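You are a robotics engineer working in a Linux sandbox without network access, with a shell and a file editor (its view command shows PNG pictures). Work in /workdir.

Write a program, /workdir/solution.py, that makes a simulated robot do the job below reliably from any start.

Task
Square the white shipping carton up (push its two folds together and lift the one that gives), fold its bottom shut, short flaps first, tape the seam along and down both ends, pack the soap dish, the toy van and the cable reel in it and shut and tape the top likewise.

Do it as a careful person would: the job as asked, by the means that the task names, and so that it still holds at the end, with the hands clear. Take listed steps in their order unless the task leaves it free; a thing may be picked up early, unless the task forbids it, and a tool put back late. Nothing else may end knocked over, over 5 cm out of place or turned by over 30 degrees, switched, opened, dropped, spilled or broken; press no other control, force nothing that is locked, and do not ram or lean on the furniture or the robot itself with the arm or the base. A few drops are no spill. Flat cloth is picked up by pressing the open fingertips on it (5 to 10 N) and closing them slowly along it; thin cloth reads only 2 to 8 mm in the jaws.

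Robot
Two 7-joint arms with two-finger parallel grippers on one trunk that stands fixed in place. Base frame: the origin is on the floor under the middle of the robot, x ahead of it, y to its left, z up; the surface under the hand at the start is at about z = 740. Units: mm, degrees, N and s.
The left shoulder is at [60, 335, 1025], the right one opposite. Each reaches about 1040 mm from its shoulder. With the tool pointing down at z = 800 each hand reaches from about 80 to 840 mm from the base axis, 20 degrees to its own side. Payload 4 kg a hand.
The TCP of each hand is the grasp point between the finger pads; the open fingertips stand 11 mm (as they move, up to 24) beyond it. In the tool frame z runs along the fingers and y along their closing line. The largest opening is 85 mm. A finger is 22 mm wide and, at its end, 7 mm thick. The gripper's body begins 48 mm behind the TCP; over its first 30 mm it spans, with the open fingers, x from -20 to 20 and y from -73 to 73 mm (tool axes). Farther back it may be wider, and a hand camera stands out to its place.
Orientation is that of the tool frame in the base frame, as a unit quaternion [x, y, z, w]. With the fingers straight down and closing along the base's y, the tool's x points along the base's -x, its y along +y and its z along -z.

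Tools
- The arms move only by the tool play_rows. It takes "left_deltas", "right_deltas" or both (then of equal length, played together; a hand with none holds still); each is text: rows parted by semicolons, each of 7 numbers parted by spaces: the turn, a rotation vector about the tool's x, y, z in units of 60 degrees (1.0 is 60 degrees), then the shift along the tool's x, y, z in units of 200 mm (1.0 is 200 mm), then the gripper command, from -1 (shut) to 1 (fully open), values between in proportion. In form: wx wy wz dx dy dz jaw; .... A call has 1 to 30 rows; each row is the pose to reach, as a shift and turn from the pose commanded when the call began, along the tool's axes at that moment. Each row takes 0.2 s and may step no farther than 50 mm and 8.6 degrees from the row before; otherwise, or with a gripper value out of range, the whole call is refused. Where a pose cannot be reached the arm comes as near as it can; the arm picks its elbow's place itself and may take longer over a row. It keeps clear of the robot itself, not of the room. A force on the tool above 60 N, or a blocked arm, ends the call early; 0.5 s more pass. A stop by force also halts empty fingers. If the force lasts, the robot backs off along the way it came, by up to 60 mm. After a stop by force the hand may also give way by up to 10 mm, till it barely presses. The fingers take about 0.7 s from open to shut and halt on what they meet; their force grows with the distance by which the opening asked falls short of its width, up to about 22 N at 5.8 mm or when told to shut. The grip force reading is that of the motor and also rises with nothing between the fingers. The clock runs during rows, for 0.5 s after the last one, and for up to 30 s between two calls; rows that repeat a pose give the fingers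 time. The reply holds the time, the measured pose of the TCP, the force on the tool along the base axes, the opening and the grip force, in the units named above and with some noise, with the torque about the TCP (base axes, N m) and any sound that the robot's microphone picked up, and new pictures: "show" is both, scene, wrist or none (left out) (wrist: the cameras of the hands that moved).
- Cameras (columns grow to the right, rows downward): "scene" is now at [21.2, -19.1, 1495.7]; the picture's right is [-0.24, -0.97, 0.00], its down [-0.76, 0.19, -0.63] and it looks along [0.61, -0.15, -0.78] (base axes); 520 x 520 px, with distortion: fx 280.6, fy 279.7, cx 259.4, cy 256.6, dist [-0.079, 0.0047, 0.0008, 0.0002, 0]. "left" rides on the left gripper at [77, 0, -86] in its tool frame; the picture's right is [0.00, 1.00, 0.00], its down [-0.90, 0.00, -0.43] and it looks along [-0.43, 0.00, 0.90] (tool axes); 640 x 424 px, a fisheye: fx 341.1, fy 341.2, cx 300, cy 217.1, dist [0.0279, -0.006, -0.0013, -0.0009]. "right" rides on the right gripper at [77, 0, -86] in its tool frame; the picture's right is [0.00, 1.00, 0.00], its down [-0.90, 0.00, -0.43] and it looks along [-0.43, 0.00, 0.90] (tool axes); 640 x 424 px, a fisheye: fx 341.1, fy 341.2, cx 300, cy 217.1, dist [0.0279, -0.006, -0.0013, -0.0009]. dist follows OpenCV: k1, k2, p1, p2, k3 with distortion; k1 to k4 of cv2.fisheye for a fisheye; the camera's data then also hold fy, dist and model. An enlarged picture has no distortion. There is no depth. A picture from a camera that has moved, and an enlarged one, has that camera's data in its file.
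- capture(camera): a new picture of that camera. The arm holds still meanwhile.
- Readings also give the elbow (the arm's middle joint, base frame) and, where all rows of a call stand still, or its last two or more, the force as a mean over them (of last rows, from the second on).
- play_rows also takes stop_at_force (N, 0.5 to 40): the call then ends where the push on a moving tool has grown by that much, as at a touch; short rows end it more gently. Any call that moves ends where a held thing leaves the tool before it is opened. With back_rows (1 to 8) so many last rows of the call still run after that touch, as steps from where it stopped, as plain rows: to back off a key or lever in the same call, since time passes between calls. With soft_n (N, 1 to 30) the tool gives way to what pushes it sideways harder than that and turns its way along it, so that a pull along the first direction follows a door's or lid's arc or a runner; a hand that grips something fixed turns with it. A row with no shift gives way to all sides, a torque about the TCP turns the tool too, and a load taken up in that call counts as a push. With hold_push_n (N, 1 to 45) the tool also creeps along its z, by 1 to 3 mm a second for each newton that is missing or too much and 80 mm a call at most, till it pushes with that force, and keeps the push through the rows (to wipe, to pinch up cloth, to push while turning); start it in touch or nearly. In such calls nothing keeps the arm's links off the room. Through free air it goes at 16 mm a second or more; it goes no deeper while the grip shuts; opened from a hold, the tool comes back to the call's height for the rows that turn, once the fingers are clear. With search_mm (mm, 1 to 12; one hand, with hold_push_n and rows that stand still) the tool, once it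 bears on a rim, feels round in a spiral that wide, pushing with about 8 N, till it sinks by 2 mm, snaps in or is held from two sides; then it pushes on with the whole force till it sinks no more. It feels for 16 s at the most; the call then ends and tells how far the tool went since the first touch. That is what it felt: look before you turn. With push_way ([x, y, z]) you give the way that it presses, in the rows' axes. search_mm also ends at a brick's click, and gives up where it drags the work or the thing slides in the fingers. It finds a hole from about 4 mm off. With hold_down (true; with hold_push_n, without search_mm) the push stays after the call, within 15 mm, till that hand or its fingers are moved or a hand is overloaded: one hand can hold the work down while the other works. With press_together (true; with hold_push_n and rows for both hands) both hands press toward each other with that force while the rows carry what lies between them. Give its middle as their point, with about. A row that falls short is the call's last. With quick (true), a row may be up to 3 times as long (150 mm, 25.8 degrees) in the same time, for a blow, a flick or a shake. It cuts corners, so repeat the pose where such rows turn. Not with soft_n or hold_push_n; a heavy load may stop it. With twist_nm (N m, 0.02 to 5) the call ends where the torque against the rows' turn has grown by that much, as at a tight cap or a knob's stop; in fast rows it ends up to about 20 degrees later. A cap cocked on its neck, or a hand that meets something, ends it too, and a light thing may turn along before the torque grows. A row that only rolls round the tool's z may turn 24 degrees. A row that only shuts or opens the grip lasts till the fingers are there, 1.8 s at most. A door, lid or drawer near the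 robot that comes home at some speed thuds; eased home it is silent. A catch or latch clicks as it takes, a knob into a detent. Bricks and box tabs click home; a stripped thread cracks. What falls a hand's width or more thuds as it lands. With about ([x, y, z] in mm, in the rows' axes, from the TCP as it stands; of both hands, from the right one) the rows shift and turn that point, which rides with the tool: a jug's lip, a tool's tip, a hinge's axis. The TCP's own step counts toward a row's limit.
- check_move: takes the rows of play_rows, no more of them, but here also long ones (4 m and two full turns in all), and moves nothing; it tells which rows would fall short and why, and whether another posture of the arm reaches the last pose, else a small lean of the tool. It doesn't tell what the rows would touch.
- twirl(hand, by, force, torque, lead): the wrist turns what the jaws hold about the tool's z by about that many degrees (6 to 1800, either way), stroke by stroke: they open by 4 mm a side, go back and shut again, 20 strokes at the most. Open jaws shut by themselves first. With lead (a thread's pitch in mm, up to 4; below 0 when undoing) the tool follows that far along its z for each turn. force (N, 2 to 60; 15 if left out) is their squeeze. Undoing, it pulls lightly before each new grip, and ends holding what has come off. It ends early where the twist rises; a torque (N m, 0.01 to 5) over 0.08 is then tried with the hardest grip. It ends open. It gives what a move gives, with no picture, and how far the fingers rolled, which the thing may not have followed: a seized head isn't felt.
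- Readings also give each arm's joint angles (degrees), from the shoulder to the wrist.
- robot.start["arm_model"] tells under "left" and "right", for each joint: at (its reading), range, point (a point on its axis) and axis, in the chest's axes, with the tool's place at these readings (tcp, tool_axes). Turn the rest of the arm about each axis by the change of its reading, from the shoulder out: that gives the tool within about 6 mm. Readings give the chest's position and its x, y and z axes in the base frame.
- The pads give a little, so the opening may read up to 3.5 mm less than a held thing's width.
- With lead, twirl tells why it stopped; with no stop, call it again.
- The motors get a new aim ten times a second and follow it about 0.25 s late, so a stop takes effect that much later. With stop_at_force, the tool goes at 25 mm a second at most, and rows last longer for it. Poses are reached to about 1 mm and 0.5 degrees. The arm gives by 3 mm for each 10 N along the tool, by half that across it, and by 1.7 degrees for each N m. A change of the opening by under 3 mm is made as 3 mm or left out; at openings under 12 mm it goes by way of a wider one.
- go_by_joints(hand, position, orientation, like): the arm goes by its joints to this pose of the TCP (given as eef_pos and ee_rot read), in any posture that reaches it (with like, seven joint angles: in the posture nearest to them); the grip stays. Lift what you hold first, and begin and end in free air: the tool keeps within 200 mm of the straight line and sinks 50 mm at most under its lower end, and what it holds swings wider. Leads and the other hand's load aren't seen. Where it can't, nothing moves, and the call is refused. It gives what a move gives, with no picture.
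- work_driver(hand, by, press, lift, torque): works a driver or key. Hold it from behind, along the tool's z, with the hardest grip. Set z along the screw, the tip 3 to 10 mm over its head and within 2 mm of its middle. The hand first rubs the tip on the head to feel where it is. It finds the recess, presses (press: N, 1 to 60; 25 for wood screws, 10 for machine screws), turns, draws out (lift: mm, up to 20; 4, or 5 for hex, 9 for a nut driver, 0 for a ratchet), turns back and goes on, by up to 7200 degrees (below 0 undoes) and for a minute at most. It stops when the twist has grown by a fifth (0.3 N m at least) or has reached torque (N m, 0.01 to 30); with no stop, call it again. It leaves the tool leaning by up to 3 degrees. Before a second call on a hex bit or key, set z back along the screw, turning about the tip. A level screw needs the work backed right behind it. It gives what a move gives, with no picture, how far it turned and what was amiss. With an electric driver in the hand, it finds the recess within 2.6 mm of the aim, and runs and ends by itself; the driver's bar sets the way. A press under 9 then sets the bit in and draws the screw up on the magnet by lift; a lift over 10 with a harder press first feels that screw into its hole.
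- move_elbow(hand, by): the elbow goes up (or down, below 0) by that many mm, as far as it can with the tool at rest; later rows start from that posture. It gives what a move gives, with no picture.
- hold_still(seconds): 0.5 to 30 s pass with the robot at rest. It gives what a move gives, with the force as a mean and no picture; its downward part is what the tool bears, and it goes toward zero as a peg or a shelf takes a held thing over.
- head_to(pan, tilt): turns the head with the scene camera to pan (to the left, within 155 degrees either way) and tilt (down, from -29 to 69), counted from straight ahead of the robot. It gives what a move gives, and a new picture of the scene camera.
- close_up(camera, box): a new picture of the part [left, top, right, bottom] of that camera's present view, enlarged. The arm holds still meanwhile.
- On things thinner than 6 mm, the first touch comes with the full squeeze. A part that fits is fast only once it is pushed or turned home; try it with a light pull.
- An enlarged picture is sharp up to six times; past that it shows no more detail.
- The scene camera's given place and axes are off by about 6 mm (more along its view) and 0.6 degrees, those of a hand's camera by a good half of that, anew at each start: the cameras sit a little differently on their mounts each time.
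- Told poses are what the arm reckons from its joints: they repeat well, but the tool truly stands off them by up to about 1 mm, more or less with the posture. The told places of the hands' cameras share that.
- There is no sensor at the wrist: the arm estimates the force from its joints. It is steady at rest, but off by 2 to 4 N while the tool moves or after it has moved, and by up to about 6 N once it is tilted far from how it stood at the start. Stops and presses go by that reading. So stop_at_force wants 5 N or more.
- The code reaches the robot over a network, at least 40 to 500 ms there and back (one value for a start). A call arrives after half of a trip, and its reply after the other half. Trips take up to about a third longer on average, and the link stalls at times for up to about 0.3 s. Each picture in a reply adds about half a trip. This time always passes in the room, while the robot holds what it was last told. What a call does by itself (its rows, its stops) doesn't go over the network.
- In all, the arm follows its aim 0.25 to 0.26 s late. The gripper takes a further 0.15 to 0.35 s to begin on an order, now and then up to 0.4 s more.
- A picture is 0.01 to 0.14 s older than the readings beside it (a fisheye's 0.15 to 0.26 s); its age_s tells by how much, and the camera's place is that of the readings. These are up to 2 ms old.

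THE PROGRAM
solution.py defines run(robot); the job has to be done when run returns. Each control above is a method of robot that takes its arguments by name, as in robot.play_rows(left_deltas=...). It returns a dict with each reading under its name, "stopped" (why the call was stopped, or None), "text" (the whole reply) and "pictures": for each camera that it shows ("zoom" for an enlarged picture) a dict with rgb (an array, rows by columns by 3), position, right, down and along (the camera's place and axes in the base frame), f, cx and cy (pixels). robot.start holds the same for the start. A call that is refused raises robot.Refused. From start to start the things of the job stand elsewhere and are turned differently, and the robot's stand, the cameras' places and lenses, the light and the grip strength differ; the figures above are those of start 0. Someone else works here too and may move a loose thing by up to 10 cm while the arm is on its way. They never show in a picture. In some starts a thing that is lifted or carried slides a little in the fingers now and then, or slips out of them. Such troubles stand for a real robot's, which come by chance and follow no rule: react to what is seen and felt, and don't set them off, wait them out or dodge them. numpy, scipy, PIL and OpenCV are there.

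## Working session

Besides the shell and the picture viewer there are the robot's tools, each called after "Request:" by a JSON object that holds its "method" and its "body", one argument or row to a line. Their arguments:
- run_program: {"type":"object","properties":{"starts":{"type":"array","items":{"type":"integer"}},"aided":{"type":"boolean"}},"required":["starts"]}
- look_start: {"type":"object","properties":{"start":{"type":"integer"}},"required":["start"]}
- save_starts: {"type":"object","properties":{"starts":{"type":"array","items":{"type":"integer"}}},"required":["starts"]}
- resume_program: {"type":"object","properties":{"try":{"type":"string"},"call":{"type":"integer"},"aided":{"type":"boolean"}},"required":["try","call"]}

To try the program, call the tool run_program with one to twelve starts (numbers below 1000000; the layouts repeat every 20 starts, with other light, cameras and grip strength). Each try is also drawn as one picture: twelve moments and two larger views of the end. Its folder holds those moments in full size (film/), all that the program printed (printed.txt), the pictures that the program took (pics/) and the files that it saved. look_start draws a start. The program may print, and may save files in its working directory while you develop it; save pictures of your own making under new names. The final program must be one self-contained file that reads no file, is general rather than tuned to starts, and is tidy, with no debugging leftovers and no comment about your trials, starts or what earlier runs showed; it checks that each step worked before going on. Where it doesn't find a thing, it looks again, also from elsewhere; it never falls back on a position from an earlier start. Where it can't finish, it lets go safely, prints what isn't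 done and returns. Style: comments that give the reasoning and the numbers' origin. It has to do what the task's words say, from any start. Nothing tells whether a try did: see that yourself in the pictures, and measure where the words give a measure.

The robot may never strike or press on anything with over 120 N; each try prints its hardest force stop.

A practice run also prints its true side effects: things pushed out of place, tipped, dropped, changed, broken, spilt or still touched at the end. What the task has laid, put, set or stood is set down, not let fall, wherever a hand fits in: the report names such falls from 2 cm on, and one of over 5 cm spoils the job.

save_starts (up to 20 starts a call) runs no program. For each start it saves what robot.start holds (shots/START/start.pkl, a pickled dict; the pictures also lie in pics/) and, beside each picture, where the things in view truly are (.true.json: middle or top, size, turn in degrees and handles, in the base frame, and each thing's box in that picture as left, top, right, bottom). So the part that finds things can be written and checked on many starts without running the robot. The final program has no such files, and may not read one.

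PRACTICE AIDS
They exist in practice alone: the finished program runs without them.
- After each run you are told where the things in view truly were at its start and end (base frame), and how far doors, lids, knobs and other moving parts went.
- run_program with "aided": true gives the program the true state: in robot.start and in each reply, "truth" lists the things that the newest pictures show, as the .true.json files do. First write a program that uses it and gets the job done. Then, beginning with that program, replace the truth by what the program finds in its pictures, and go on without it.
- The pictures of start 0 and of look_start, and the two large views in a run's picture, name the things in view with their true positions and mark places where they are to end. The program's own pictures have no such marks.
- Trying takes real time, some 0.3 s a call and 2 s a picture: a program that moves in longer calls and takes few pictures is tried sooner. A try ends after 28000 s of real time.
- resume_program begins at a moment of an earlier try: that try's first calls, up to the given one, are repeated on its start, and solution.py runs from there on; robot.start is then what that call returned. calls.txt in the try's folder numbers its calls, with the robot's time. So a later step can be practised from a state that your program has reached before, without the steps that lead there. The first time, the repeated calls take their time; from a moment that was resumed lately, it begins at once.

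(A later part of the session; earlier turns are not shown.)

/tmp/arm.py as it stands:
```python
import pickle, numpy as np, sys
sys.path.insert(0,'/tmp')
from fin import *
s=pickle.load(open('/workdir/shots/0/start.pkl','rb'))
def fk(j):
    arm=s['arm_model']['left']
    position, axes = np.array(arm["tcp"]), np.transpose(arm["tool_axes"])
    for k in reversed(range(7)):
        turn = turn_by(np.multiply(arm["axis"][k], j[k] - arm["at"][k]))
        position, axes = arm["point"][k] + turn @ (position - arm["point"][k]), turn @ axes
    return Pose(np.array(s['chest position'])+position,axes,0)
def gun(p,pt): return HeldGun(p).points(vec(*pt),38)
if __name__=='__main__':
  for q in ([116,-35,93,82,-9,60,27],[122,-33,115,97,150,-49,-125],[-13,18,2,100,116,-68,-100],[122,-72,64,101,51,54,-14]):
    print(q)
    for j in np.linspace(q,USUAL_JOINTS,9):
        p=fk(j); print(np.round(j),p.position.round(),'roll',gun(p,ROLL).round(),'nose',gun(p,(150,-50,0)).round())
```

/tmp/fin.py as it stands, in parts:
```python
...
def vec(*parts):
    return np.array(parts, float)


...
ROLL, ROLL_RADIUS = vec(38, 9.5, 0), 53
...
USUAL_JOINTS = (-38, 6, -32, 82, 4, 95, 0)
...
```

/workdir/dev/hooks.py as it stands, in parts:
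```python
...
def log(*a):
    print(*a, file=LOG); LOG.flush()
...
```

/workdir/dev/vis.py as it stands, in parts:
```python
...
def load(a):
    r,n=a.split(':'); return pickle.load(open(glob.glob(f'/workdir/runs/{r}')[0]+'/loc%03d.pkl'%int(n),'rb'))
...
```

```bash
cd /workdir; cat > /tmp/arm2.py <<'EOF'
import sys,re,glob
sys.path.insert(0,'/tmp')
from arm import *
qs=[]
for f in sorted(glob.glob('/workdir/runs/04[89]_*/log.txt')):
    for l in open(f):
        m=re.match(r'\d+ t\d+ unwind \| L p\[(.*?)\].* w2\d q\[(.*?)\]',l)
        if m: qs.append([float(x) for x in m[2].split()])
print(len(qs))
park=fk(USUAL_JOINTS).position
def path(q,height,greedy):
    joints=np.array(q); count=int(abs(joints-USUAL_JOINTS).max()/12)+1
    out=[]
    for left in range(count,0,-1):
        joints=joints+(USUAL_JOINTS-joints)/left
        if greedy and left>1:
            joints=min((joints+vec(a,0,0,b,0,0,0) for a in (-8,-4,0,4,8) for b in (-8,-4,0,4,8)),key=lambda j:np.linalg.norm(fk(j).position[1:]-(430,height)))
        out.append(joints)
    return out
for q in qs[:]:
    for g in (0,1):
        P=[fk(j) for j in path(q,1230,g)]
        T=np.array([p.position for p in P]); R=np.array([gun(p,ROLL) for p in P]); N=np.array([gun(p,(150,-50,0)) for p in P])
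        J=np.array(path(q,1230,g))
        print(g,np.array(q,int),'zmax',T[:,2].max().round(),'roll x',R[:,0].min().round(),R[:,0].max().round(),'y',R[:,1].min().round(),R[:,1].max().round(),'n(y<300)',(R[:,1]<300).sum(),'nose z',N[:,2].min().round(),'q4',J[:,3].max().round(),'step',abs(np.diff(J,axis=0)).max().round(),'len',np.linalg.norm(np.diff(R,axis=0),axis=1).sum().round())
for q in (qs[0],qs[1]):
  for j in path(q,1230,1):
    p=fk(j); print(np.round(j),p.position.round(),'roll',gun(p,ROLL).round(),'nose',gun(p,(150,-50,0)).round())
EOF
python3 /tmp/arm2.py
```

```text
45
0 [115 -44  80  85   7  56  14] zmax 1331.0 roll x 317.0 499.0 y 200.0 357.0 n(y<300) 8 nose z 1037.0 q4 85.0 step 12.0 len 324.0
1 [115 -44  80  85   7  56  14] zmax 1299.0 roll x 317.0 533.0 y 277.0 411.0 n(y<300) 1 nose z 1027.0 q4 97.0 step 19.0 len 489.0
0 [113 -42  79  86   4  56  16] zmax 1325.0 roll x 317.0 486.0 y 191.0 357.0 n(y<300) 8 nose z 1037.0 q4 86.0 step 12.0 len 309.0
1 [113 -42  79  86   4  56  16] zmax 1305.0 roll x 317.0 522.0 y 265.0 407.0 n(y<300) 1 nose z 1036.0 q4 96.0 step 19.0 len 454.0
0 [ -16   13   -2   84  123  -78 -120] zmax 1419.0 roll x 317.0 795.0 y 157.0 557.0 n(y<300) 4 nose z 1007.0 q4 84.0 step 12.0 len 1094.0
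1 [ -16   13   -2   84  123  -78 -120] zmax 1254.0 roll x 317.0 736.0 y 226.0 420.0 n(y<300) 1 nose z 1013.0 q4 104.0 step 12.0 len 770.0
0 [108 -48  73  87  13  58  10] zmax 1332.0 roll x 317.0 486.0 y 243.0 357.0 n(y<300) 6 nose z 1037.0 q4 87.0 step 11.0 len 300.0
1 [108 -48  73  87  13  58  10] zmax 1271.0 roll x 317.0 494.0 y 303.0 415.0 n(y<300) 0 nose z 1022.0 q4 100.0 step 19.0 len 434.0
0 [ 107  -24  106   86  149  -65 -135] zmax 1578.0 roll x 317.0 686.0 y 205.0 534.0 n(y<300) 3 nose z 1027.0 q4 86.0 step 11.0 len 1098.0
1 [ 107  -24  106   86  149  -65 -135] zmax 1308.0 roll x 317.0 626.0 y 263.0 438.0 n(y<300) 1 nose z 1037.0 q4 115.0 step 18.0 len 606.0
0 [108 -44  74  90   7  54  12] zmax 1319.0 roll x 317.0 475.0 y 203.0 357.0 n(y<300) 8 nose z 1037.0 q4 89.0 step 11.0 len 290.0
1 [108 -44  74  90   7  54  12] zmax 1301.0 roll x 317.0 509.0 y 276.0 412.0 n(y<300) 1 nose z 1028.0 q4 99.0 step 19.0 len 458.0
0 [122 -57  61  84  35  67  -8] zmax 1361.0 roll x 317.0 481.0 y 215.0 357.0 n(y<300) 4 nose z 1037.0 q4 84.0 step 11.0 len 360.0
1 [122 -57  61  84  35  67  -8] zmax 1302.0 roll x 286.0 511.0 y 287.0 419.0 n(y<300) 1 nose z 1037.0 q4 101.0 step 19.0 len 508.0
0 [119 -32 103  77 -15  66  32] zmax 1314.0 roll x 317.0 508.0 y 212.0 357.0 n(y<300) 9 nose z 1037.0 q4 82.0 step 11.0 len 309.0
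1 [119 -32 103  77 -15  66  32] zmax 1291.0 roll x 317.0 540.0 y 288.0 407.0 n(y<300) 1 nose z 1035.0 q4 90.0 step 19.0 len 462.0
0 [119 -37  95  75  -5  66  25] zmax 1333.0 roll x 317.0 512.0 y 221.0 357.0 n(y<300) 9 nose z 1037.0 q4 82.0 step 11.0 len 328.0
1 [119 -37  95  75  -5  66  25] zmax 1272.0 roll x 317.0 523.0 y 285.0 408.0 n(y<300) 1 nose z 1031.0 q4 91.0 step 19.0 len 459.0
0 [112 -46  73  88  13  55   8] zmax 1330.0 roll x 317.0 486.0 y 202.0 357.0 n(y<300) 8 nose z 1037.0 q4 88.0 step 12.0 len 310.0
1 [112 -46  73  88  13  55   8] zmax 1305.0 roll x 317.0 520.0 y 277.0 413.0 n(y<300) 1 nose z 1025.0 q4 99.0 step 19.0 len 510.0
0 [ 118  -23  112   84  148  -64 -136] zmax 1581.0 roll x 317.0 696.0 y 157.0 520.0 n(y<300) 4 nose z 1027.0 q4 84.0 step 11.0 len 1123.0
1 [ 118  -23  112   84  148  -64 -136] zmax 1310.0 roll x 317.0 642.0 y 218.0 440.0 n(y<300) 2 nose z 1015.0 q4 118.0 step 19.0 len 705.0
0 [118 -44  81  83   6  56  16] zmax 1341.0 roll x 317.0 506.0 y 183.0 357.0 n(y<300) 9 nose z 1037.0 q4 83.0 step 11.0 len 346.0
1 [118 -44  81  83   6  56  16] zmax 1307.0 roll x 317.0 543.0 y 261.0 406.0 n(y<300) 1 nose z 1022.0 q4 98.0 step 19.0 len 500.0
0 [ 119  -21  117   85  142  -64 -131] zmax 1564.0 roll x 317.0 706.0 y 163.0 524.0 n(y<300) 4 nose z 1026.0 q4 85.0 step 11.0 len 1099.0
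1 [ 119  -21  117   85  142  -64 -131] zmax 1305.0 roll x 317.0 645.0 y 226.0 436.0 n(y<300) 1 nose z 1021.0 q4 115.0 step 19.0 len 650.0
0 [115 -46  76  85  12  57  11] zmax 1337.0 roll x 317.0 495.0 y 204.0 357.0 n(y<300) 8 nose z 1037.0 q4 85.0 step 12.0 len 325.0
1 [115 -46  76  85  12  57  11] zmax 1304.0 roll x 317.0 528.0 y 280.0 410.0 n(y<300) 1 nose z 1021.0 q4 99.0 step 19.0 len 475.0
0 [112 -43  79  86   5  56  15] zmax 1327.0 roll x 317.0 491.0 y 204.0 357.0 n(y<300) 8 nose z 1037.0 q4 86.0 step 12.0 len 309.0
1 [112 -43  79  86   5  56  15] zmax 1303.0 roll x 317.0 525.0 y 279.0 411.0 n(y<300) 1 nose z 1037.0 q4 96.0 step 19.0 len 449.0
0 [ -35   16  -28   82  130  -72 -124] zmax 1419.0 roll x 317.0 796.0 y 157.0 550.0 n(y<300) 4 nose z 1009.0 q4 82.0 step 12.0 len 1078.0
1 [ -35   16  -28   82  130  -72 -124] zmax 1279.0 roll x 317.0 735.0 y 234.0 422.0 n(y<300) 1 nose z 1013.0 q4 102.0 step 12.0 len 735.0
0 [111 -39  85  83  -2  60  21] zmax 1321.0 roll x 317.0 491.0 y 218.0 357.0 n(y<300) 8 nose z 1037.0 q4 83.0 step 11.0 len 297.0
1 [111 -39  85  83  -2  60  21] zmax 1271.0 roll x 317.0 502.0 y 279.0 406.0 n(y<300) 1 nose z 1027.0 q4 94.0 step 19.0 len 430.0
0 [ 118  -24  113   82  149  -66 -136] zmax 1596.0 roll x 317.0 691.0 y 172.0 523.0 n(y<300) 4 nose z 1028.0 q4 82.0 step 12.0 len 1134.0
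1 [ 118  -24  113   82  149  -66 -136] zmax 1322.0 roll x 317.0 643.0 y 233.0 448.0 n(y<300) 1 nose z 1028.0 q4 117.0 step 19.0 len 713.0
0 [110 -47  75  86  12  58  11] zmax 1333.0 roll x 317.0 491.0 y 236.0 357.0 n(y<300) 7 nose z 1037.0 q4 86.0 step 11.0 len 307.0
1 [110 -47  75  86  12  58  11] zmax 1270.0 roll x 317.0 500.0 y 297.0 414.0 n(y<300) 1 nose z 1022.0 q4 99.0 step 19.0 len 437.0
0 [ 109  -25  106   85  150  -64 -136] zmax 1587.0 roll x 317.0 684.0 y 199.0 530.0 n(y<300) 3 nose z 1028.0 q4 85.0 step 11.0 len 1103.0
1 [ 109  -25  106   85  150  -64 -136] zmax 1316.0 roll x 317.0 629.0 y 258.0 439.0 n(y<300) 1 nose z 1022.0 q4 119.0 step 18.0 len 662.0
0 [116 -45  79  84   8  58  15] zmax 1335.0 roll x 317.0 493.0 y 200.0 357.0 n(y<300) 8 nose z 1037.0 q4 84.0 step 12.0 len 325.0
1 [116 -45  79  84   8  58  15] zmax 1302.0 roll x 317.0 527.0 y 276.0 413.0 n(y<300) 1 nose z 1020.0 q4 98.0 step 19.0 len 483.0
0 [ -29   15  -20   81  128  -75 -124] zmax 1429.0 roll x 317.0 799.0 y 153.0 552.0 n(y<300) 4 nose z 1009.0 q4 82.0 step 11.0 len 1101.0
1 [ -29   15  -20   81  128  -75 -124] zmax 1252.0 roll x 317.0 739.0 y 221.0 433.0 n(y<300) 1 nose z 1026.0 q4 101.0 step 11.0 len 744.0
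0 [124 -28 112  77 -23  67  38] zmax 1304.0 roll x 317.0 508.0 y 190.0 357.0 n(y<300) 10 nose z 1037.0 q4 82.0 step 12.0 len 311.0
1 [124 -28 112  77 -23  67  38] zmax 1288.0 roll x 317.0 543.0 y 265.0 405.0 n(y<300) 1 nose z 1030.0 q4 90.0 step 19.0 len 471.0
0 [ 123  -25  115   80  150  -66 -138] zmax 1609.0 roll x 317.0 689.0 y 154.0 516.0 n(y<300) 4 nose z 1029.0 q4 82.0 step 12.0 len 1154.0
1 [ 123  -25  115   80  150  -66 -138] zmax 1332.0 roll x 317.0 645.0 y 216.0 437.0 n(y<300) 2 nose z 1030.0 q4 116.0 step 19.0 len 687.0
0 [116 -35  93  82  -9  60  27] zmax 1313.0 roll x 317.0 498.0 y 194.0 357.0 n(y<300) 9 nose z 1037.0 q4 82.0 step 12.0 len 307.0
1 [116 -35  93  82  -9  60  27] zmax 1294.0 roll x 317.0 533.0 y 269.0 406.0 n(y<300) 1 nose z 1030.0 q4 93.0 step 19.0 len 461.0
0 [113 -37  86  86  -6  55  24] zmax 1314.0 roll x 317.0 493.0 y 180.0 357.0 n(y<300) 9 nose z 1037.0 q4 86.0 step 12.0 len 308.0
1 [113 -37  86  86  -6  55  24] zmax 1301.0 roll x 317.0 530.0 y 255.0 407.0 n(y<300) 1 nose z 1026.0 q4 96.0 step 19.0 len 467.0
0 [ -12   13    4   84  122  -79 -119] zmax 1419.0 roll x 317.0 795.0 y 165.0 561.0 n(y<300) 4 nose z 1007.0 q4 84.0 step 12.0 len 1093.0
1 [ -12   13    4   84  122  -79 -119] zmax 1253.0 roll x 317.0 737.0 y 234.0 425.0 n(y<300) 1 nose z 1022.0 q4 102.0 step 12.0 len 741.0
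0 [118 -34  95  81 -11  60  28] zmax 1315.0 roll x 317.0 503.0 y 181.0 357.0 n(y<300) 10 nose z 1037.0 q4 82.0 step 11.0 len 319.0
1 [118 -34  95  81 -11  60  28] zmax 1297.0 roll x 317.0 540.0 y 257.0 406.0 n(y<300) 1 nose z 1031.0 q4 93.0 step 19.0 len 475.0
0 [  -1   15   17   79  121  -84 -121] zmax 1439.0 roll x 317.0 810.0 y 158.0 563.0 n(y<300) 4 nose z 1008.0 q4 82.0 step 12.0 len 1137.0
1 [  -1   15   17   79  121  -84 -121] zmax 1249.0 roll x 317.0 757.0 y 230.0 423.0 n(y<300) 1 nose z 1020.0 q4 100.0 step 12.0 len 773.0
0 [115 -44  79  84   7  56  14] zmax 1339.0 roll x 317.0 501.0 y 197.0 357.0 n(y<300) 8 nose z 1037.0 q4 84.0 step 12.0 len 329.0
1 [115 -44  79  84   7  56  14] zmax 1311.0 roll x 317.0 535.0 y 275.0 409.0 n(y<300) 1 nose z 1022.0 q4 98.0 step 19.0 len 484.0
0 [ -31   15  -23   83  128  -73 -123] zmax 1417.0 roll x 317.0 796.0 y 150.0 550.0 n(y<300) 4 nose z 1008.0 q4 83.0 step 11.0 len 1087.0
1 [ -31   15  -23   83  128  -73 -123] zmax 1274.0 roll x 317.0 733.0 y 226.0 432.0 n(y<300) 1 nose z 1017.0 q4 101.0 step 11.0 len 745.0
0 [119 -44  82  83   7  56  15] zmax 1339.0 roll x 317.0 510.0 y 184.0 357.0 n(y<300) 9 nose z 1037.0 q4 83.0 step 11.0 len 349.0
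1 [119 -44  82  83   7  56  15] zmax 1300.0 roll x 317.0 547.0 y 262.0 408.0 n(y<300) 1 nose z 1020.0 q4 98.0 step 19.0 len 503.0
0 [125 -62  57  84  43  67 -13] zmax 1379.0 roll x 317.0 501.0 y 218.0 357.0 n(y<300) 3 nose z 1037.0 q4 84.0 step 12.0 len 401.0
1 [125 -62  57  84  43  67 -13] zmax 1307.0 roll x 279.0 530.0 y 295.0 426.0 n(y<300) 1 nose z 1030.0 q4 104.0 step 19.0 len 548.0
0 [112 -42  81  83   4  60  17] zmax 1329.0 roll x 317.0 491.0 y 220.0 357.0 n(y<300) 8 nose z 1037.0 q4 83.0 step 12.0 len 305.0
1 [112 -42  81  83   4  60  17] zmax 1273.0 roll x 317.0 502.0 y 281.0 413.0 n(y<300) 1 nose z 1031.0 q4 96.0 step 19.0 len 458.0
0 [ 113  -22  110   84  148  -67 -135] zmax 1582.0 roll x 317.0 695.0 y 175.0 526.0 n(y<300) 4 nose z 1027.0 q4 84.0 step 12.0 len 1124.0
1 [ 113  -22  110   84  148  -67 -135] zmax 1311.0 roll x 317.0 637.0 y 235.0 444.0 n(y<300) 1 nose z 1037.0 q4 114.0 step 18.0 len 668.0
0 [113 -43  80  84   5  58  16] zmax 1331.0 roll x 317.0 493.0 y 209.0 357.0 n(y<300) 8 nose z 1037.0 q4 84.0 step 12.0 len 313.0
1 [113 -43  80  84   5  58  16] zmax 1305.0 roll x 317.0 526.0 y 285.0 411.0 n(y<300) 1 nose z 1028.0 q4 97.0 step 19.0 len 483.0
0 [ 117  -23  111   83  149  -65 -137] zmax 1589.0 roll x 317.0 694.0 y 161.0 521.0 n(y<300) 4 nose z 1027.0 q4 83.0 step 11.0 len 1130.0
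1 [ 117  -23  111   83  149  -65 -137] zmax 1317.0 roll x 317.0 642.0 y 222.0 439.0 n(y<300) 2 nose z 1023.0 q4 118.0 step 18.0 len 705.0
0 [105 -38  78  92  -3  52  19] zmax 1297.0 roll x 317.0 470.0 y 190.0 357.0 n(y<300) 8 nose z 1036.0 q4 91.0 step 12.0 len 273.0
1 [105 -38  78  92  -3  52  19] zmax 1296.0 roll x 317.0 506.0 y 261.0 406.0 n(y<300) 1 nose z 1031.0 q4 97.0 step 19.0 len 431.0
0 [  -3   11   14   86  120  -80 -118] zmax 1420.0 roll x 317.0 790.0 y 156.0 558.0 n(y<300) 4 nose z 1006.0 q4 86.0 step 12.0 len 1093.0
1 [  -3   11   14   86  120  -80 -118] zmax 1245.0 roll x 317.0 731.0 y 225.0 419.0 n(y<300) 1 nose z 1016.0 q4 105.0 step 12.0 len 754.0
0 [105 -48  71  88  13  58   9] zmax 1331.0 roll x 317.0 476.0 y 253.0 357.0 n(y<300) 5 nose z 1037.0 q4 88.0 step 12.0 len 283.0
1 [105 -48  71  88  13  58   9] zmax 1277.0 roll x 314.0 483.0 y 312.0 412.0 n(y<300) 0 nose z 1023.0 q4 100.0 step 19.0 len 415.0
0 [113 -60  58  87  36  67  -8] zmax 1356.0 roll x 317.0 476.0 y 274.0 357.0 n(y<300) 1 nose z 1037.0 q4 87.0 step 12.0 len 336.0
1 [113 -60  58  87  36  67  -8] zmax 1274.0 roll x 281.0 479.0 y 332.0 419.0 n(y<300) 0 nose z 1024.0 q4 103.0 step 19.0 len 457.0
0 [115 -35  90  83  -8  59  26] zmax 1313.0 roll x 317.0 492.0 y 185.0 357.0 n(y<300) 9 nose z 1037.0 q4 83.0 step 12.0 len 305.0
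1 [115 -35  90  83  -8  59  26] zmax 1299.0 roll x 317.0 529.0 y 259.0 407.0 n(y<300) 1 nose z 1029.0 q4 94.0 step 19.0 len 463.0
0 [ 120  -24  113   81  150  -66 -138] zmax 1602.0 roll x 317.0 691.0 y 159.0 519.0 n(y<300) 4 nose z 1028.0 q4 82.0 step 12.0 len 1146.0
1 [ 120  -24  113   81  150  -66 -138] zmax 1327.0 roll x 317.0 646.0 y 220.0 440.0 n(y<300) 2 nose z 1023.0 q4 117.0 step 19.0 len 698.0
0 [116 -36  89  84  -6  57  24] zmax 1313.0 roll x 317.0 495.0 y 178.0 357.0 n(y<300) 9 nose z 1037.0 q4 84.0 step 12.0 len 312.0
1 [116 -36  89  84  -6  57  24] zmax 1297.0 roll x 317.0 533.0 y 253.0 407.0 n(y<300) 1 nose z 1028.0 q4 95.0 step 19.0 len 468.0
0 [ -40   15  -33   84  131  -71 -125] zmax 1415.0 roll x 317.0 789.0 y 160.0 551.0 n(y<300) 4 nose z 1008.0 q4 84.0 step 12.0 len 1069.0
1 [ -40   15  -33   84  131  -71 -125] zmax 1277.0 roll x 317.0 729.0 y 237.0 424.0 n(y<300) 1 nose z 1019.0 q4 101.0 step 12.0 len 758.0
[ 95. -40.  71.  81.   7.  59.  13.] [ 562.  325. 1299.] roll [ 533.  277. 1225.] nose [ 550.  284. 1099.]
[ 76. -36.  63.  89.   7.  62.  12.] [ 496.  371. 1269.] roll [ 467.  328. 1191.] nose [ 473.  352. 1066.]
[ 58. -32.  54.  96.   6.  65.  11.] [ 436.  401. 1227.] roll [ 403.  363. 1147.] nose [ 391.  401. 1027.]
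[ 44. -29.  46.  95.   6.  68.  10.] [ 414.  422. 1243.] roll [ 384.  387. 1161.] nose [ 365.  434. 1044.]
[ 31. -25.  37.  97.   6.  71.   9.] [ 386.  425. 1217.] roll [ 349.  394. 1136.] nose [ 314.  448. 1027.]
[ 18. -21.  28.  95.   6.  74.   8.] [ 375.  437. 1220.] roll [ 337.  407. 1140.] nose [ 291.  463. 1036.]
[ 10. -17.  20.  94.   5.  77.   6.] [ 377.  423. 1217.] roll [ 334.  397. 1138.] nose [ 279.  457. 1040.]
[ -2. -13.  11.  88.   5.  80.   5.] [ 387.  438. 1239.] roll [ 346.  411. 1159.] nose [ 285.  470. 1064.]
[-9. -9.  2. 86.  5. 83.  4.] [ 391.  423. 1220.] roll [ 342.  397. 1144.] nose [ 273.  456. 1056.]
[-20.  -6.  -6.  81.   5.  86.   3.] [ 403.  438. 1227.] roll [ 354.  408. 1153.] nose [ 278.  463. 1067.]
[-26.  -2. -15.  78.   4.  89.   2.] [ 419.  423. 1224.] roll [ 365.  393. 1153.] nose [ 286.  447. 1069.]
[-36.   2. -23.  72.   4.  92.   1.] [ 433.  438. 1234.] roll [ 380.  403. 1164.] nose [ 299.  451. 1080.]
[-38.   6. -32.  82.   4.  95.   0.] [ 389.  391. 1151.] roll [ 317.  357. 1102.] nose [ 220.  407. 1037.]
[ 93. -38.  70.  82.   4.  59.  15.] [ 551.  313. 1305.] roll [ 522.  265. 1229.] nose [ 540.  274. 1104.]
[ 74. -35.  62.  90.   4.  62.  14.] [ 490.  357. 1269.] roll [ 459.  316. 1190.] nose [ 465.  341. 1066.]
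[ 56. -31.  53.  93.   4.  65.  12.] [ 446.  402. 1255.] roll [ 417.  363. 1174.] nose [ 411.  401. 1053.]
[ 39. -27.  45.  96.   4.  68.  11.] [ 406.  433. 1233.] roll [ 376.  397. 1152.] nose [ 352.  443. 1036.]
[ 30. -24.  36.  94.   4.  71.  10.] [ 398.  421. 1239.] roll [ 365.  390. 1157.] nose [ 335.  444. 1046.]
[ 18. -20.  28.  93.   4.  74.   9.] [ 388.  432. 1237.] roll [ 352.  403. 1156.] nose [ 310.  460. 1050.]
[ 10. -16.  19.  91.   4.  77.   7.] [ 388.  419. 1230.] roll [ 347.  393. 1150.] nose [ 296.  453. 1051.]
[ -2. -12.  11.  90.   4.  80.   6.] [ 384.  430. 1218.] roll [ 338.  403. 1141.] nose [ 274.  461. 1048.]
[-9. -9.  2. 84.  4. 83.  5.] [ 403.  421. 1233.] roll [ 356.  395. 1156.] nose [ 290.  455. 1065.]
[-21.  -5.  -6.  80.   4.  86.   4.] [ 412.  437. 1236.] roll [ 364.  407. 1161.] nose [ 290.  462. 1073.]
[-26.  -1. -15.  76.   4.  89.   2.] [ 424.  422. 1229.] roll [ 372.  392. 1158.] nose [ 295.  446. 1073.]
[-36.   2. -23.  71.   4.  92.   1.] [ 436.  438. 1237.] roll [ 383.  403. 1167.] nose [ 303.  451. 1081.]
[-38.   6. -32.  82.   4.  95.   0.] [ 389.  391. 1151.] roll [ 317.  357. 1102.] nose [ 220.  407. 1037.]
```

```bash
cd /workdir; cat > /tmp/arm3.py <<'EOF'
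import sys,re,glob
sys.path.insert(0,'/tmp')
from arm import *
qs=[]
for f in sorted(glob.glob('/workdir/runs/04[89]_*/log.txt')):
    for l in open(f):
        m=re.match(r'\d+ t\d+ unwind \| L p\[(.*?)\].* w2\d q\[(.*?)\]',l)
        if m: qs.append([float(x) for x in m[2].split()])
def path(q,goal,mode):
    start=np.array(q); count=int(abs(start-USUAL_JOINTS).max()/12)+1
    out=[]; bend=np.zeros(7)
    for joints in np.linspace(start,USUAL_JOINTS,count+1)[1:]:
        if mode==1:
            here=fk(joints+bend).position; moves=np.eye(7)[[0,1,3]]
            S=np.array([fk(joints+bend+m).position-here for m in moves])
            bend=bend+np.clip(np.linalg.solve(S@S.T+4*np.eye(3),S@(goal-here)),-8,8)@moves
        if mode==2:
            bend=min((bend+vec(a,b,0,c,0,0,0) for a,b,c in product((-6,0,6),(-3,0,3),(-6,0,6))),key=lambda d:np.linalg.norm(fk(joints+d).position-goal))
        out.append(joints+bend)
    return out
goal=vec(520,430,1200)
for q in qs[:14]:
    for g in (1,2):
        J=np.array(path(q,goal,g)); P=[fk(j) for j in J]
        T=np.array([p.position for p in P]); R=np.array([gun(p,ROLL) for p in P]); N=np.array([gun(p,(150,-50,0)) for p in P])
        print(g,np.array(q,int),'zmax',T[:,2].max().round(),'roll x',R[:,0].min().round(),R[:,0].max().round(),'y',R[:,1].min().round(),R[:,1].max().round(),'n(y<300)',(R[:,1]<300).sum(),'nose z',N[:,2].min().round(),'q4',J[:,3].max().round(),'step',abs(np.diff(J,axis=0)).max().round(),'len',np.linalg.norm(np.diff(R,axis=0),axis=1).sum().round(),J[-1].round())
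for q in (qs[0],qs[2],qs[4]):
  for j in path(q,goal,2):
    p=fk(j); print(np.round(j),p.position.round(),'roll',gun(p,ROLL).round(),'nose',gun(p,(150,-50,0)).round())
  print()
EOF
python3 /tmp/arm3.py; python3 - <<'EOF'
import json,glob
for f in sorted(glob.glob('/workdir/shots/*/pics/*scene.true.json'))[:20]:
    d=json.load(open(f))
    L=d if isinstance(d,list) else d.get('things',d)
    print(f.split('/')[3],[ (t['name'],t.get('centre',t.get('middle')),t.get('size')) for t in L if 'leaf' in t['name'] or 'instr' in t['name'] or 'sheet' in t['name']] if isinstance(L,list) else list(L)[:3])
EOF
```

```text
1 [115 -44  80  85   7  56  14] zmax 1256.0 roll x 426.0 467.0 y 254.0 430.0 n(y<300) 1 nose z 1018.0 q4 94.0 step 20.0 len 286.0 [-37.  19. -32.  60.   4.  95.   0.]
2 [115 -44  80  85   7  56  14] zmax 1268.0 roll x 378.0 511.0 y 255.0 418.0 n(y<300) 1 nose z 1033.0 q4 96.0 step 18.0 len 501.0 [-38.  18. -32.  58.   4.  95.   0.]
1 [113 -42  79  86   4  56  16] zmax 1248.0 roll x 433.0 469.0 y 247.0 423.0 n(y<300) 1 nose z 1024.0 q4 95.0 step 20.0 len 265.0 [-37.  19. -32.  60.   4.  95.   0.]
2 [113 -42  79  86   4  56  16] zmax 1275.0 roll x 375.0 499.0 y 246.0 415.0 n(y<300) 1 nose z 1030.0 q4 97.0 step 18.0 len 473.0 [-38.  18. -32.  58.   4.  95.   0.]
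1 [ -16   13   -2   84  123  -78 -120] zmax 1329.0 roll x 394.0 586.0 y 209.0 430.0 n(y<300) 2 nose z 1008.0 q4 128.0 step 12.0 len 511.0 [-39.  16. -32.  70.   4.  95.   0.]
2 [ -16   13   -2   84  123  -78 -120] zmax 1228.0 roll x 309.0 657.0 y 206.0 451.0 n(y<300) 2 nose z 971.0 q4 119.0 step 12.0 len 696.0 [-38.   0. -32.  82.   4.  95.   0.]
1 [108 -48  73  87  13  58  10] zmax 1259.0 roll x 417.0 466.0 y 295.0 434.0 n(y<300) 1 nose z 1022.0 q4 94.0 step 19.0 len 251.0 [-37.  19. -32.  60.   4.  95.   0.]
2 [108 -48  73  87  13  58  10] zmax 1270.0 roll x 362.0 493.0 y 297.0 410.0 n(y<300) 1 nose z 1033.0 q4 98.0 step 17.0 len 440.0 [-38.  18. -32.  58.   4.  95.   0.]
1 [ 107  -24  106   86  149  -65 -135] zmax 1313.0 roll x 372.0 564.0 y 271.0 430.0 n(y<300) 1 nose z 1002.0 q4 129.0 step 18.0 len 518.0 [-40.  15. -32.  74.   4.  95.   0.]
2 [ 107  -24  106   86  149  -65 -135] zmax 1325.0 roll x 317.0 630.0 y 247.0 437.0 n(y<300) 1 nose z 996.0 q4 120.0 step 16.0 len 659.0 [-38.   6. -32.  82.   4.  95.   0.]
1 [108 -44  74  90   7  54  12] zmax 1253.0 roll x 432.0 470.0 y 256.0 423.0 n(y<300) 1 nose z 1023.0 q4 97.0 step 19.0 len 257.0 [-37.  19. -32.  60.   4.  95.   0.]
2 [108 -44  74  90   7  54  12] zmax 1272.0 roll x 366.0 487.0 y 256.0 419.0 n(y<300) 1 nose z 1022.0 q4 100.0 step 17.0 len 486.0 [-38.  18. -32.  58.   4.  95.   0.]
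1 [122 -57  61  84  35  67  -8] zmax 1303.0 roll x 334.0 460.0 y 271.0 451.0 n(y<300) 1 nose z 1018.0 q4 97.0 step 19.0 len 448.0 [-37.  19. -32.  60.   4.  95.   0.]
2 [122 -57  61  84  35  67  -8] zmax 1271.0 roll x 332.0 493.0 y 268.0 414.0 n(y<300) 1 nose z 1040.0 q4 96.0 step 17.0 len 471.0 [-38.  18. -32.  58.   4.  95.   0.]
1 [119 -32 103  77 -15  66  32] zmax 1244.0 roll x 429.0 475.0 y 257.0 416.0 n(y<300) 1 nose z 1013.0 q4 88.0 step 19.0 len 251.0 [-37.  19. -32.  60.   4.  95.   0.]
2 [119 -32 103  77 -15  66  32] zmax 1258.0 roll x 388.0 519.0 y 267.0 409.0 n(y<300) 1 nose z 1029.0 q4 90.0 step 17.0 len 491.0 [-38.  18. -32.  58.   4.  95.   0.]
1 [119 -37  95  75  -5  66  25] zmax 1255.0 roll x 415.0 479.0 y 268.0 427.0 n(y<300) 1 nose z 1020.0 q4 87.0 step 19.0 len 279.0 [-37.  19. -32.  60.   4.  95.   0.]
2 [119 -37  95  75  -5  66  25] zmax 1267.0 roll x 370.0 523.0 y 278.0 411.0 n(y<300) 1 nose z 1040.0 q4 90.0 step 17.0 len 488.0 [-38.  18. -32.  58.   4.  95.   0.]
1 [112 -46  73  88  13  55   8] zmax 1252.0 roll x 431.0 468.0 y 257.0 429.0 n(y<300) 1 nose z 1022.0 q4 96.0 step 20.0 len 270.0 [-37.  19. -32.  60.   4.  95.   0.]
2 [112 -46  73  88  13  55   8] zmax 1274.0 roll x 370.0 498.0 y 257.0 418.0 n(y<300) 1 nose z 1031.0 q4 99.0 step 18.0 len 472.0 [-38.  18. -32.  58.   4.  95.   0.]
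1 [ 118  -23  112   84  148  -64 -136] zmax 1303.0 roll x 368.0 592.0 y 213.0 427.0 n(y<300) 1 nose z 1001.0 q4 129.0 step 19.0 len 573.0 [-40.  15. -32.  75.   4.  95.   0.]
2 [ 118  -23  112   84  148  -64 -136] zmax 1325.0 roll x 317.0 644.0 y 203.0 468.0 n(y<300) 2 nose z 996.0 q4 119.0 step 17.0 len 698.0 [-38.   6. -32.  82.   4.  95.   0.]
1 [118 -44  81  83   6  56  16] zmax 1263.0 roll x 416.0 477.0 y 240.0 426.0 n(y<300) 1 nose z 1024.0 q4 94.0 step 19.0 len 309.0 [-37.  19. -32.  60.   4.  95.   0.]
2 [118 -44  81  83   6  56  16] zmax 1275.0 roll x 377.0 521.0 y 240.0 420.0 n(y<300) 1 nose z 1037.0 q4 95.0 step 17.0 len 494.0 [-38.  18. -32.  58.   4.  95.   0.]
1 [ 119  -21  117   85  142  -64 -131] zmax 1280.0 roll x 374.0 606.0 y 208.0 425.0 n(y<300) 1 nose z 1000.0 q4 129.0 step 19.0 len 526.0 [-39.  15. -32.  74.   4.  95.   0.]
2 [ 119  -21  117   85  142  -64 -131] zmax 1314.0 roll x 317.0 646.0 y 211.0 428.0 n(y<300) 2 nose z 993.0 q4 120.0 step 17.0 len 673.0 [-38.   6. -32.  82.   4.  95.   0.]
1 [115 -46  76  85  12  57  11] zmax 1261.0 roll x 418.0 466.0 y 259.0 436.0 n(y<300) 1 nose z 1021.0 q4 95.0 step 20.0 len 299.0 [-37.  19. -32.  60.   4.  95.   0.]
2 [115 -46  76  85  12  57  11] zmax 1273.0 roll x 358.0 507.0 y 259.0 418.0 n(y<300) 1 nose z 1035.0 q4 96.0 step 18.0 len 462.0 [-38.  18. -32.  58.   4.  95.   0.]
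[ 97. -43.  71.  85.   7.  59.  13.] [ 548.  303. 1268.] roll [ 511.  255. 1196.] nose [ 522.  259. 1070.]
[ 79. -42.  63.  91.   7.  62.  12.] [ 487.  363. 1262.] roll [ 455.  316. 1188.] nose [ 462.  328. 1062.]
[ 62. -35.  54.  96.   6.  65.  11.] [ 435.  384. 1233.] roll [ 401.  345. 1155.] nose [ 395.  379. 1033.]
[ 44. -29.  46.  96.   6.  68.  10.] [ 410.  420. 1232.] roll [ 378.  385. 1151.] nose [ 357.  432. 1035.]
[ 38. -22.  37.  90.   6.  71.   9.] [ 427.  391. 1266.] roll [ 395.  366. 1181.] nose [ 375.  425. 1071.]
[ 20. -15.  28.  90.   6.  74.   8.] [ 418.  427. 1237.] roll [ 380.  403. 1155.] nose [ 335.  465. 1054.]
[15. -8. 20. 83.  5. 77.  6.] [ 450.  400. 1244.] roll [ 407.  381. 1163.] nose [ 359.  449. 1067.]
[ 3. -1. 11. 77.  5. 80.  5.] [ 476.  417. 1240.] roll [ 430.  396. 1161.] nose [ 372.  463. 1070.]
[-9.  6.  2. 71.  5. 83.  4.] [ 502.  443. 1228.] roll [ 453.  418. 1152.] nose [ 384.  478. 1064.]
[-15.  12.  -6.  65.   5.  86.   3.] [ 535.  431. 1211.] roll [ 482.  403. 1138.] nose [ 410.  461. 1051.]
[-20.  13. -15.  64.   4.  89.   2.] [ 524.  412. 1203.] roll [ 467.  382. 1135.] nose [ 392.  438. 1049.]
[-32.  14. -23.  64.   4.  92.   1.] [ 502.  442. 1199.] roll [ 444.  404. 1135.] nose [ 362.  449. 1050.]
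[-38.  18. -32.  58.   4.  95.   0.] [ 519.  439. 1214.] roll [ 462.  397. 1152.] nose [ 383.  437. 1061.]

[ -23.   16.   -4.   90.  115.  -66. -112.] [ 619.  258. 1203.] roll [ 586.  206. 1132.] nose [ 603.  204. 1006.]
[ -31.   12.   -6.   96.  107.  -55. -104.] [ 644.  339. 1221.] roll [ 635.  284. 1145.] nose [ 669.  291. 1023.]
[-38.   9.  -8. 102.  99. -43. -96.] [ 644.  433. 1228.] roll [ 657.  383. 1149.] nose [ 696.  408. 1031.]
[-40.   5. -10. 107.  91. -32. -88.] [ 632.  472. 1222.] roll [ 655.  431. 1141.] nose [ 692.  472. 1026.]
[-35.   2. -12. 113.  83. -20. -80.] [ 619.  454. 1202.] roll [ 643.  421. 1117.] nose [ 672.  473. 1005.]
[-31.  -2. -14. 119.  75.  -9. -72.] [ 591.  440. 1169.] roll [ 610.  415. 1081.] nose [627. 477. 971.]
[-26.  -5. -16. 119.  67.   3. -64.] [ 577.  432. 1185.] roll [ 595.  418. 1094.] nose [606. 491. 991.]
[-22.  -9. -18. 119.  60.  14. -56.] [ 552.  420. 1191.] roll [ 566.  414. 1098.] nose [ 568.  496. 1001.]
[-23. -12. -20. 119.  52.  26. -48.] [ 507.  450. 1187.] roll [ 513.  451. 1093.] nose [ 495.  537. 1002.]
[-19. -10. -22. 113.  44.  37. -40.] [ 508.  424. 1183.] roll [ 503.  424. 1089.] nose [ 475.  510. 1000.]
[-20. -10. -24. 107.  36.  49. -32.] [ 484.  426. 1195.] roll [ 469.  425. 1102.] nose [ 428.  508. 1016.]
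[-22.  -8. -26. 100.  28.  60. -24.] [ 464.  414. 1182.] roll [ 434.  408. 1093.] nose [ 376.  485. 1011.]
[-29.  -5. -28.  94.  20.  72. -16.] [ 431.  428. 1172.] roll [ 387.  411. 1091.] nose [ 311.  477. 1014.]
[-31.  -3. -30.  88.  12.  83.  -8.] [ 407.  390. 1171.] roll [ 349.  368. 1101.] nose [ 266.  431. 1028.]
[-38.   0. -32.  82.   4.  95.   0.] [ 377.  381. 1181.] roll [ 309.  351. 1124.] nose [ 218.  405. 1055.]

[  91.  -25.   96.   92.  139.  -54. -125.] [ 580.  304. 1275.] roll [ 558.  247. 1203.] nose [ 588.  241. 1081.]
[  74.  -26.   86.   97.  128.  -42. -116.] [ 587.  383. 1316.] roll [ 592.  320. 1246.] nose [ 644.  317. 1130.]
[  58.  -21.   76.  103.  118.  -31. -106.] [ 589.  445. 1325.] roll [ 614.  393. 1250.] nose [ 672.  415. 1140.]
[ 48. -15.  67. 109. 108. -19. -96.] [ 595.  464. 1299.] roll [ 627.  425. 1220.] nose [ 677.  469. 1112.]
[ 43. -10.  57. 115.  97.  -8. -87.] [ 603.  440. 1243.] roll [ 630.  412. 1157.] nose [ 665.  471. 1050.]
[ 39. -11.  47. 120.  87.   4. -77.] [ 578.  437. 1198.] roll [ 599.  416. 1109.] nose [ 620.  483. 1003.]
[ 34. -12.  37. 120.  76.  15. -68.] [ 561.  443. 1199.] roll [ 580.  431. 1107.] nose [ 590.  506. 1006.]
[ 30. -13.  27. 120.  66.  26. -58.] [ 534.  441. 1186.] roll [ 543.  435. 1093.] nose [538. 516. 996.]
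[ 26. -11.  17. 113.  56.  38. -48.] [ 528.  425. 1199.] roll [ 529.  424. 1105.] nose [ 513.  510. 1013.]
[ 15.  -9.   7. 107.  45.  49. -39.] [ 504.  437. 1197.] roll [ 492.  437. 1104.] nose [ 455.  522. 1018.]
[  5.  -6.  -2. 101.  35.  61. -29.] [ 476.  429. 1187.] roll [ 448.  426. 1097.] nose [ 393.  506. 1016.]
[ -5.  -4. -12.  95.  25.  72. -19.] [ 446.  403. 1176.] roll [ 401.  393. 1094.] nose [ 333.  468. 1018.]
[-22.   1. -22.  88.  14.  84. -10.] [ 416.  401. 1153.] roll [ 354.  379. 1085.] nose [ 267.  441. 1018.]
[-38.   6. -32.  82.   4.  95.   0.] [ 389.  391. 1151.] roll [ 317.  357. 1102.] nose [ 220.  407. 1037.]

2-- dev/lib0.py: Bot motion helper; mk.sh a.py b.py -> solution.py; mont.py run cols scale pat.. -> /tmp/m.png; util.py load/rectify
3:- Layout: gun left (x417-515,y313-551,yaw -23..16), carton middle (front wall centre x 340-455,y 20-275, yaw +-14), board right any yaw, leaflet stands behind (x 684-850 centre, 193 deep, 420 wide, top z1005). table z 740.
4-- Carton 200x140x~100, flaps 70. Flat: front wall (200) on table, right wall (140) to its right; left fold u=+100, right fold u=-240. bottom flaps toward robot. short flap hinge a=+-47, long +-51.
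5-- Gun frame (bbox centre; lies on side, z 740..798): roller c(141.5,-50.5) r12, roll c(38,9.5) r53, handle x -153..-20,y -17 (20 wide), z769; blade tip (130,-25.5). tape 48 wide.
6-- items: dish 90x54x22 (teal), van 76x39x36 (red), reel d48x30 (yellow) on board top z749
--
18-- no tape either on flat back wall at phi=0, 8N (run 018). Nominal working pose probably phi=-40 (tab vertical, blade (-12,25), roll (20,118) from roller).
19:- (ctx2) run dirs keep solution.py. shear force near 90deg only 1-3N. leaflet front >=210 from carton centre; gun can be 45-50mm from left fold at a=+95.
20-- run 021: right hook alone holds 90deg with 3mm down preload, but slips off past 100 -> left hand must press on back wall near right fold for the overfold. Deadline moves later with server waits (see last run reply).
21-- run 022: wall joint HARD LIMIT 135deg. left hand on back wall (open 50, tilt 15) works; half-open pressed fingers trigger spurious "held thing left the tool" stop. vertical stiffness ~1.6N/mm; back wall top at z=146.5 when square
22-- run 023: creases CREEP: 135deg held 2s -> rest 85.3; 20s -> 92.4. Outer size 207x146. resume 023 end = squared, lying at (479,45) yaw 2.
--
0 []
1 [('carton leaflet', [765.0, 146.0, 873.0], [420.0, 193.0, 265.0])]
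10 [('carton leaflet', [786.0, 23.0, 873.0], [420.0, 193.0, 265.0])]
11 []
12 [('carton leaflet', [712.0, 254.0, 873.0], [420.0, 193.0, 265.0])]
13 []
14 [('carton leaflet', [721.0, 148.0, 873.0], [420.0, 193.0, 265.0])]
15 [('carton leaflet', [800.0, 12.0, 873.0], [420.0, 193.0, 265.0])]
16 [('carton leaflet', [684.0, 45.0, 873.0], [420.0, 193.0, 265.0])]
17 [('carton leaflet', [708.0, 77.0, 873.0], [420.0, 193.0, 265.0])]
18 [('carton leaflet', [738.0, 22.0, 873.0], [420.0, 193.0, 265.0])]
19 [('carton leaflet', [752.0, -8.0, 873.0], [420.0, 193.0, 265.0])]
2 [('carton leaflet', [696.0, 157.0, 873.0], [420.0, 193.0, 265.0])]
20 []
21 [('carton leaflet', [765.0, 146.0, 873.0], [420.0, 193.0, 265.0])]
22 [('carton leaflet', [696.0, 157.0, 873.0], [420.0, 193.0, 265.0])]
23 []
24 [('carton leaflet', [692.0, 93.0, 873.0], [420.0, 193.0, 265.0])]
25 []
26 []
```

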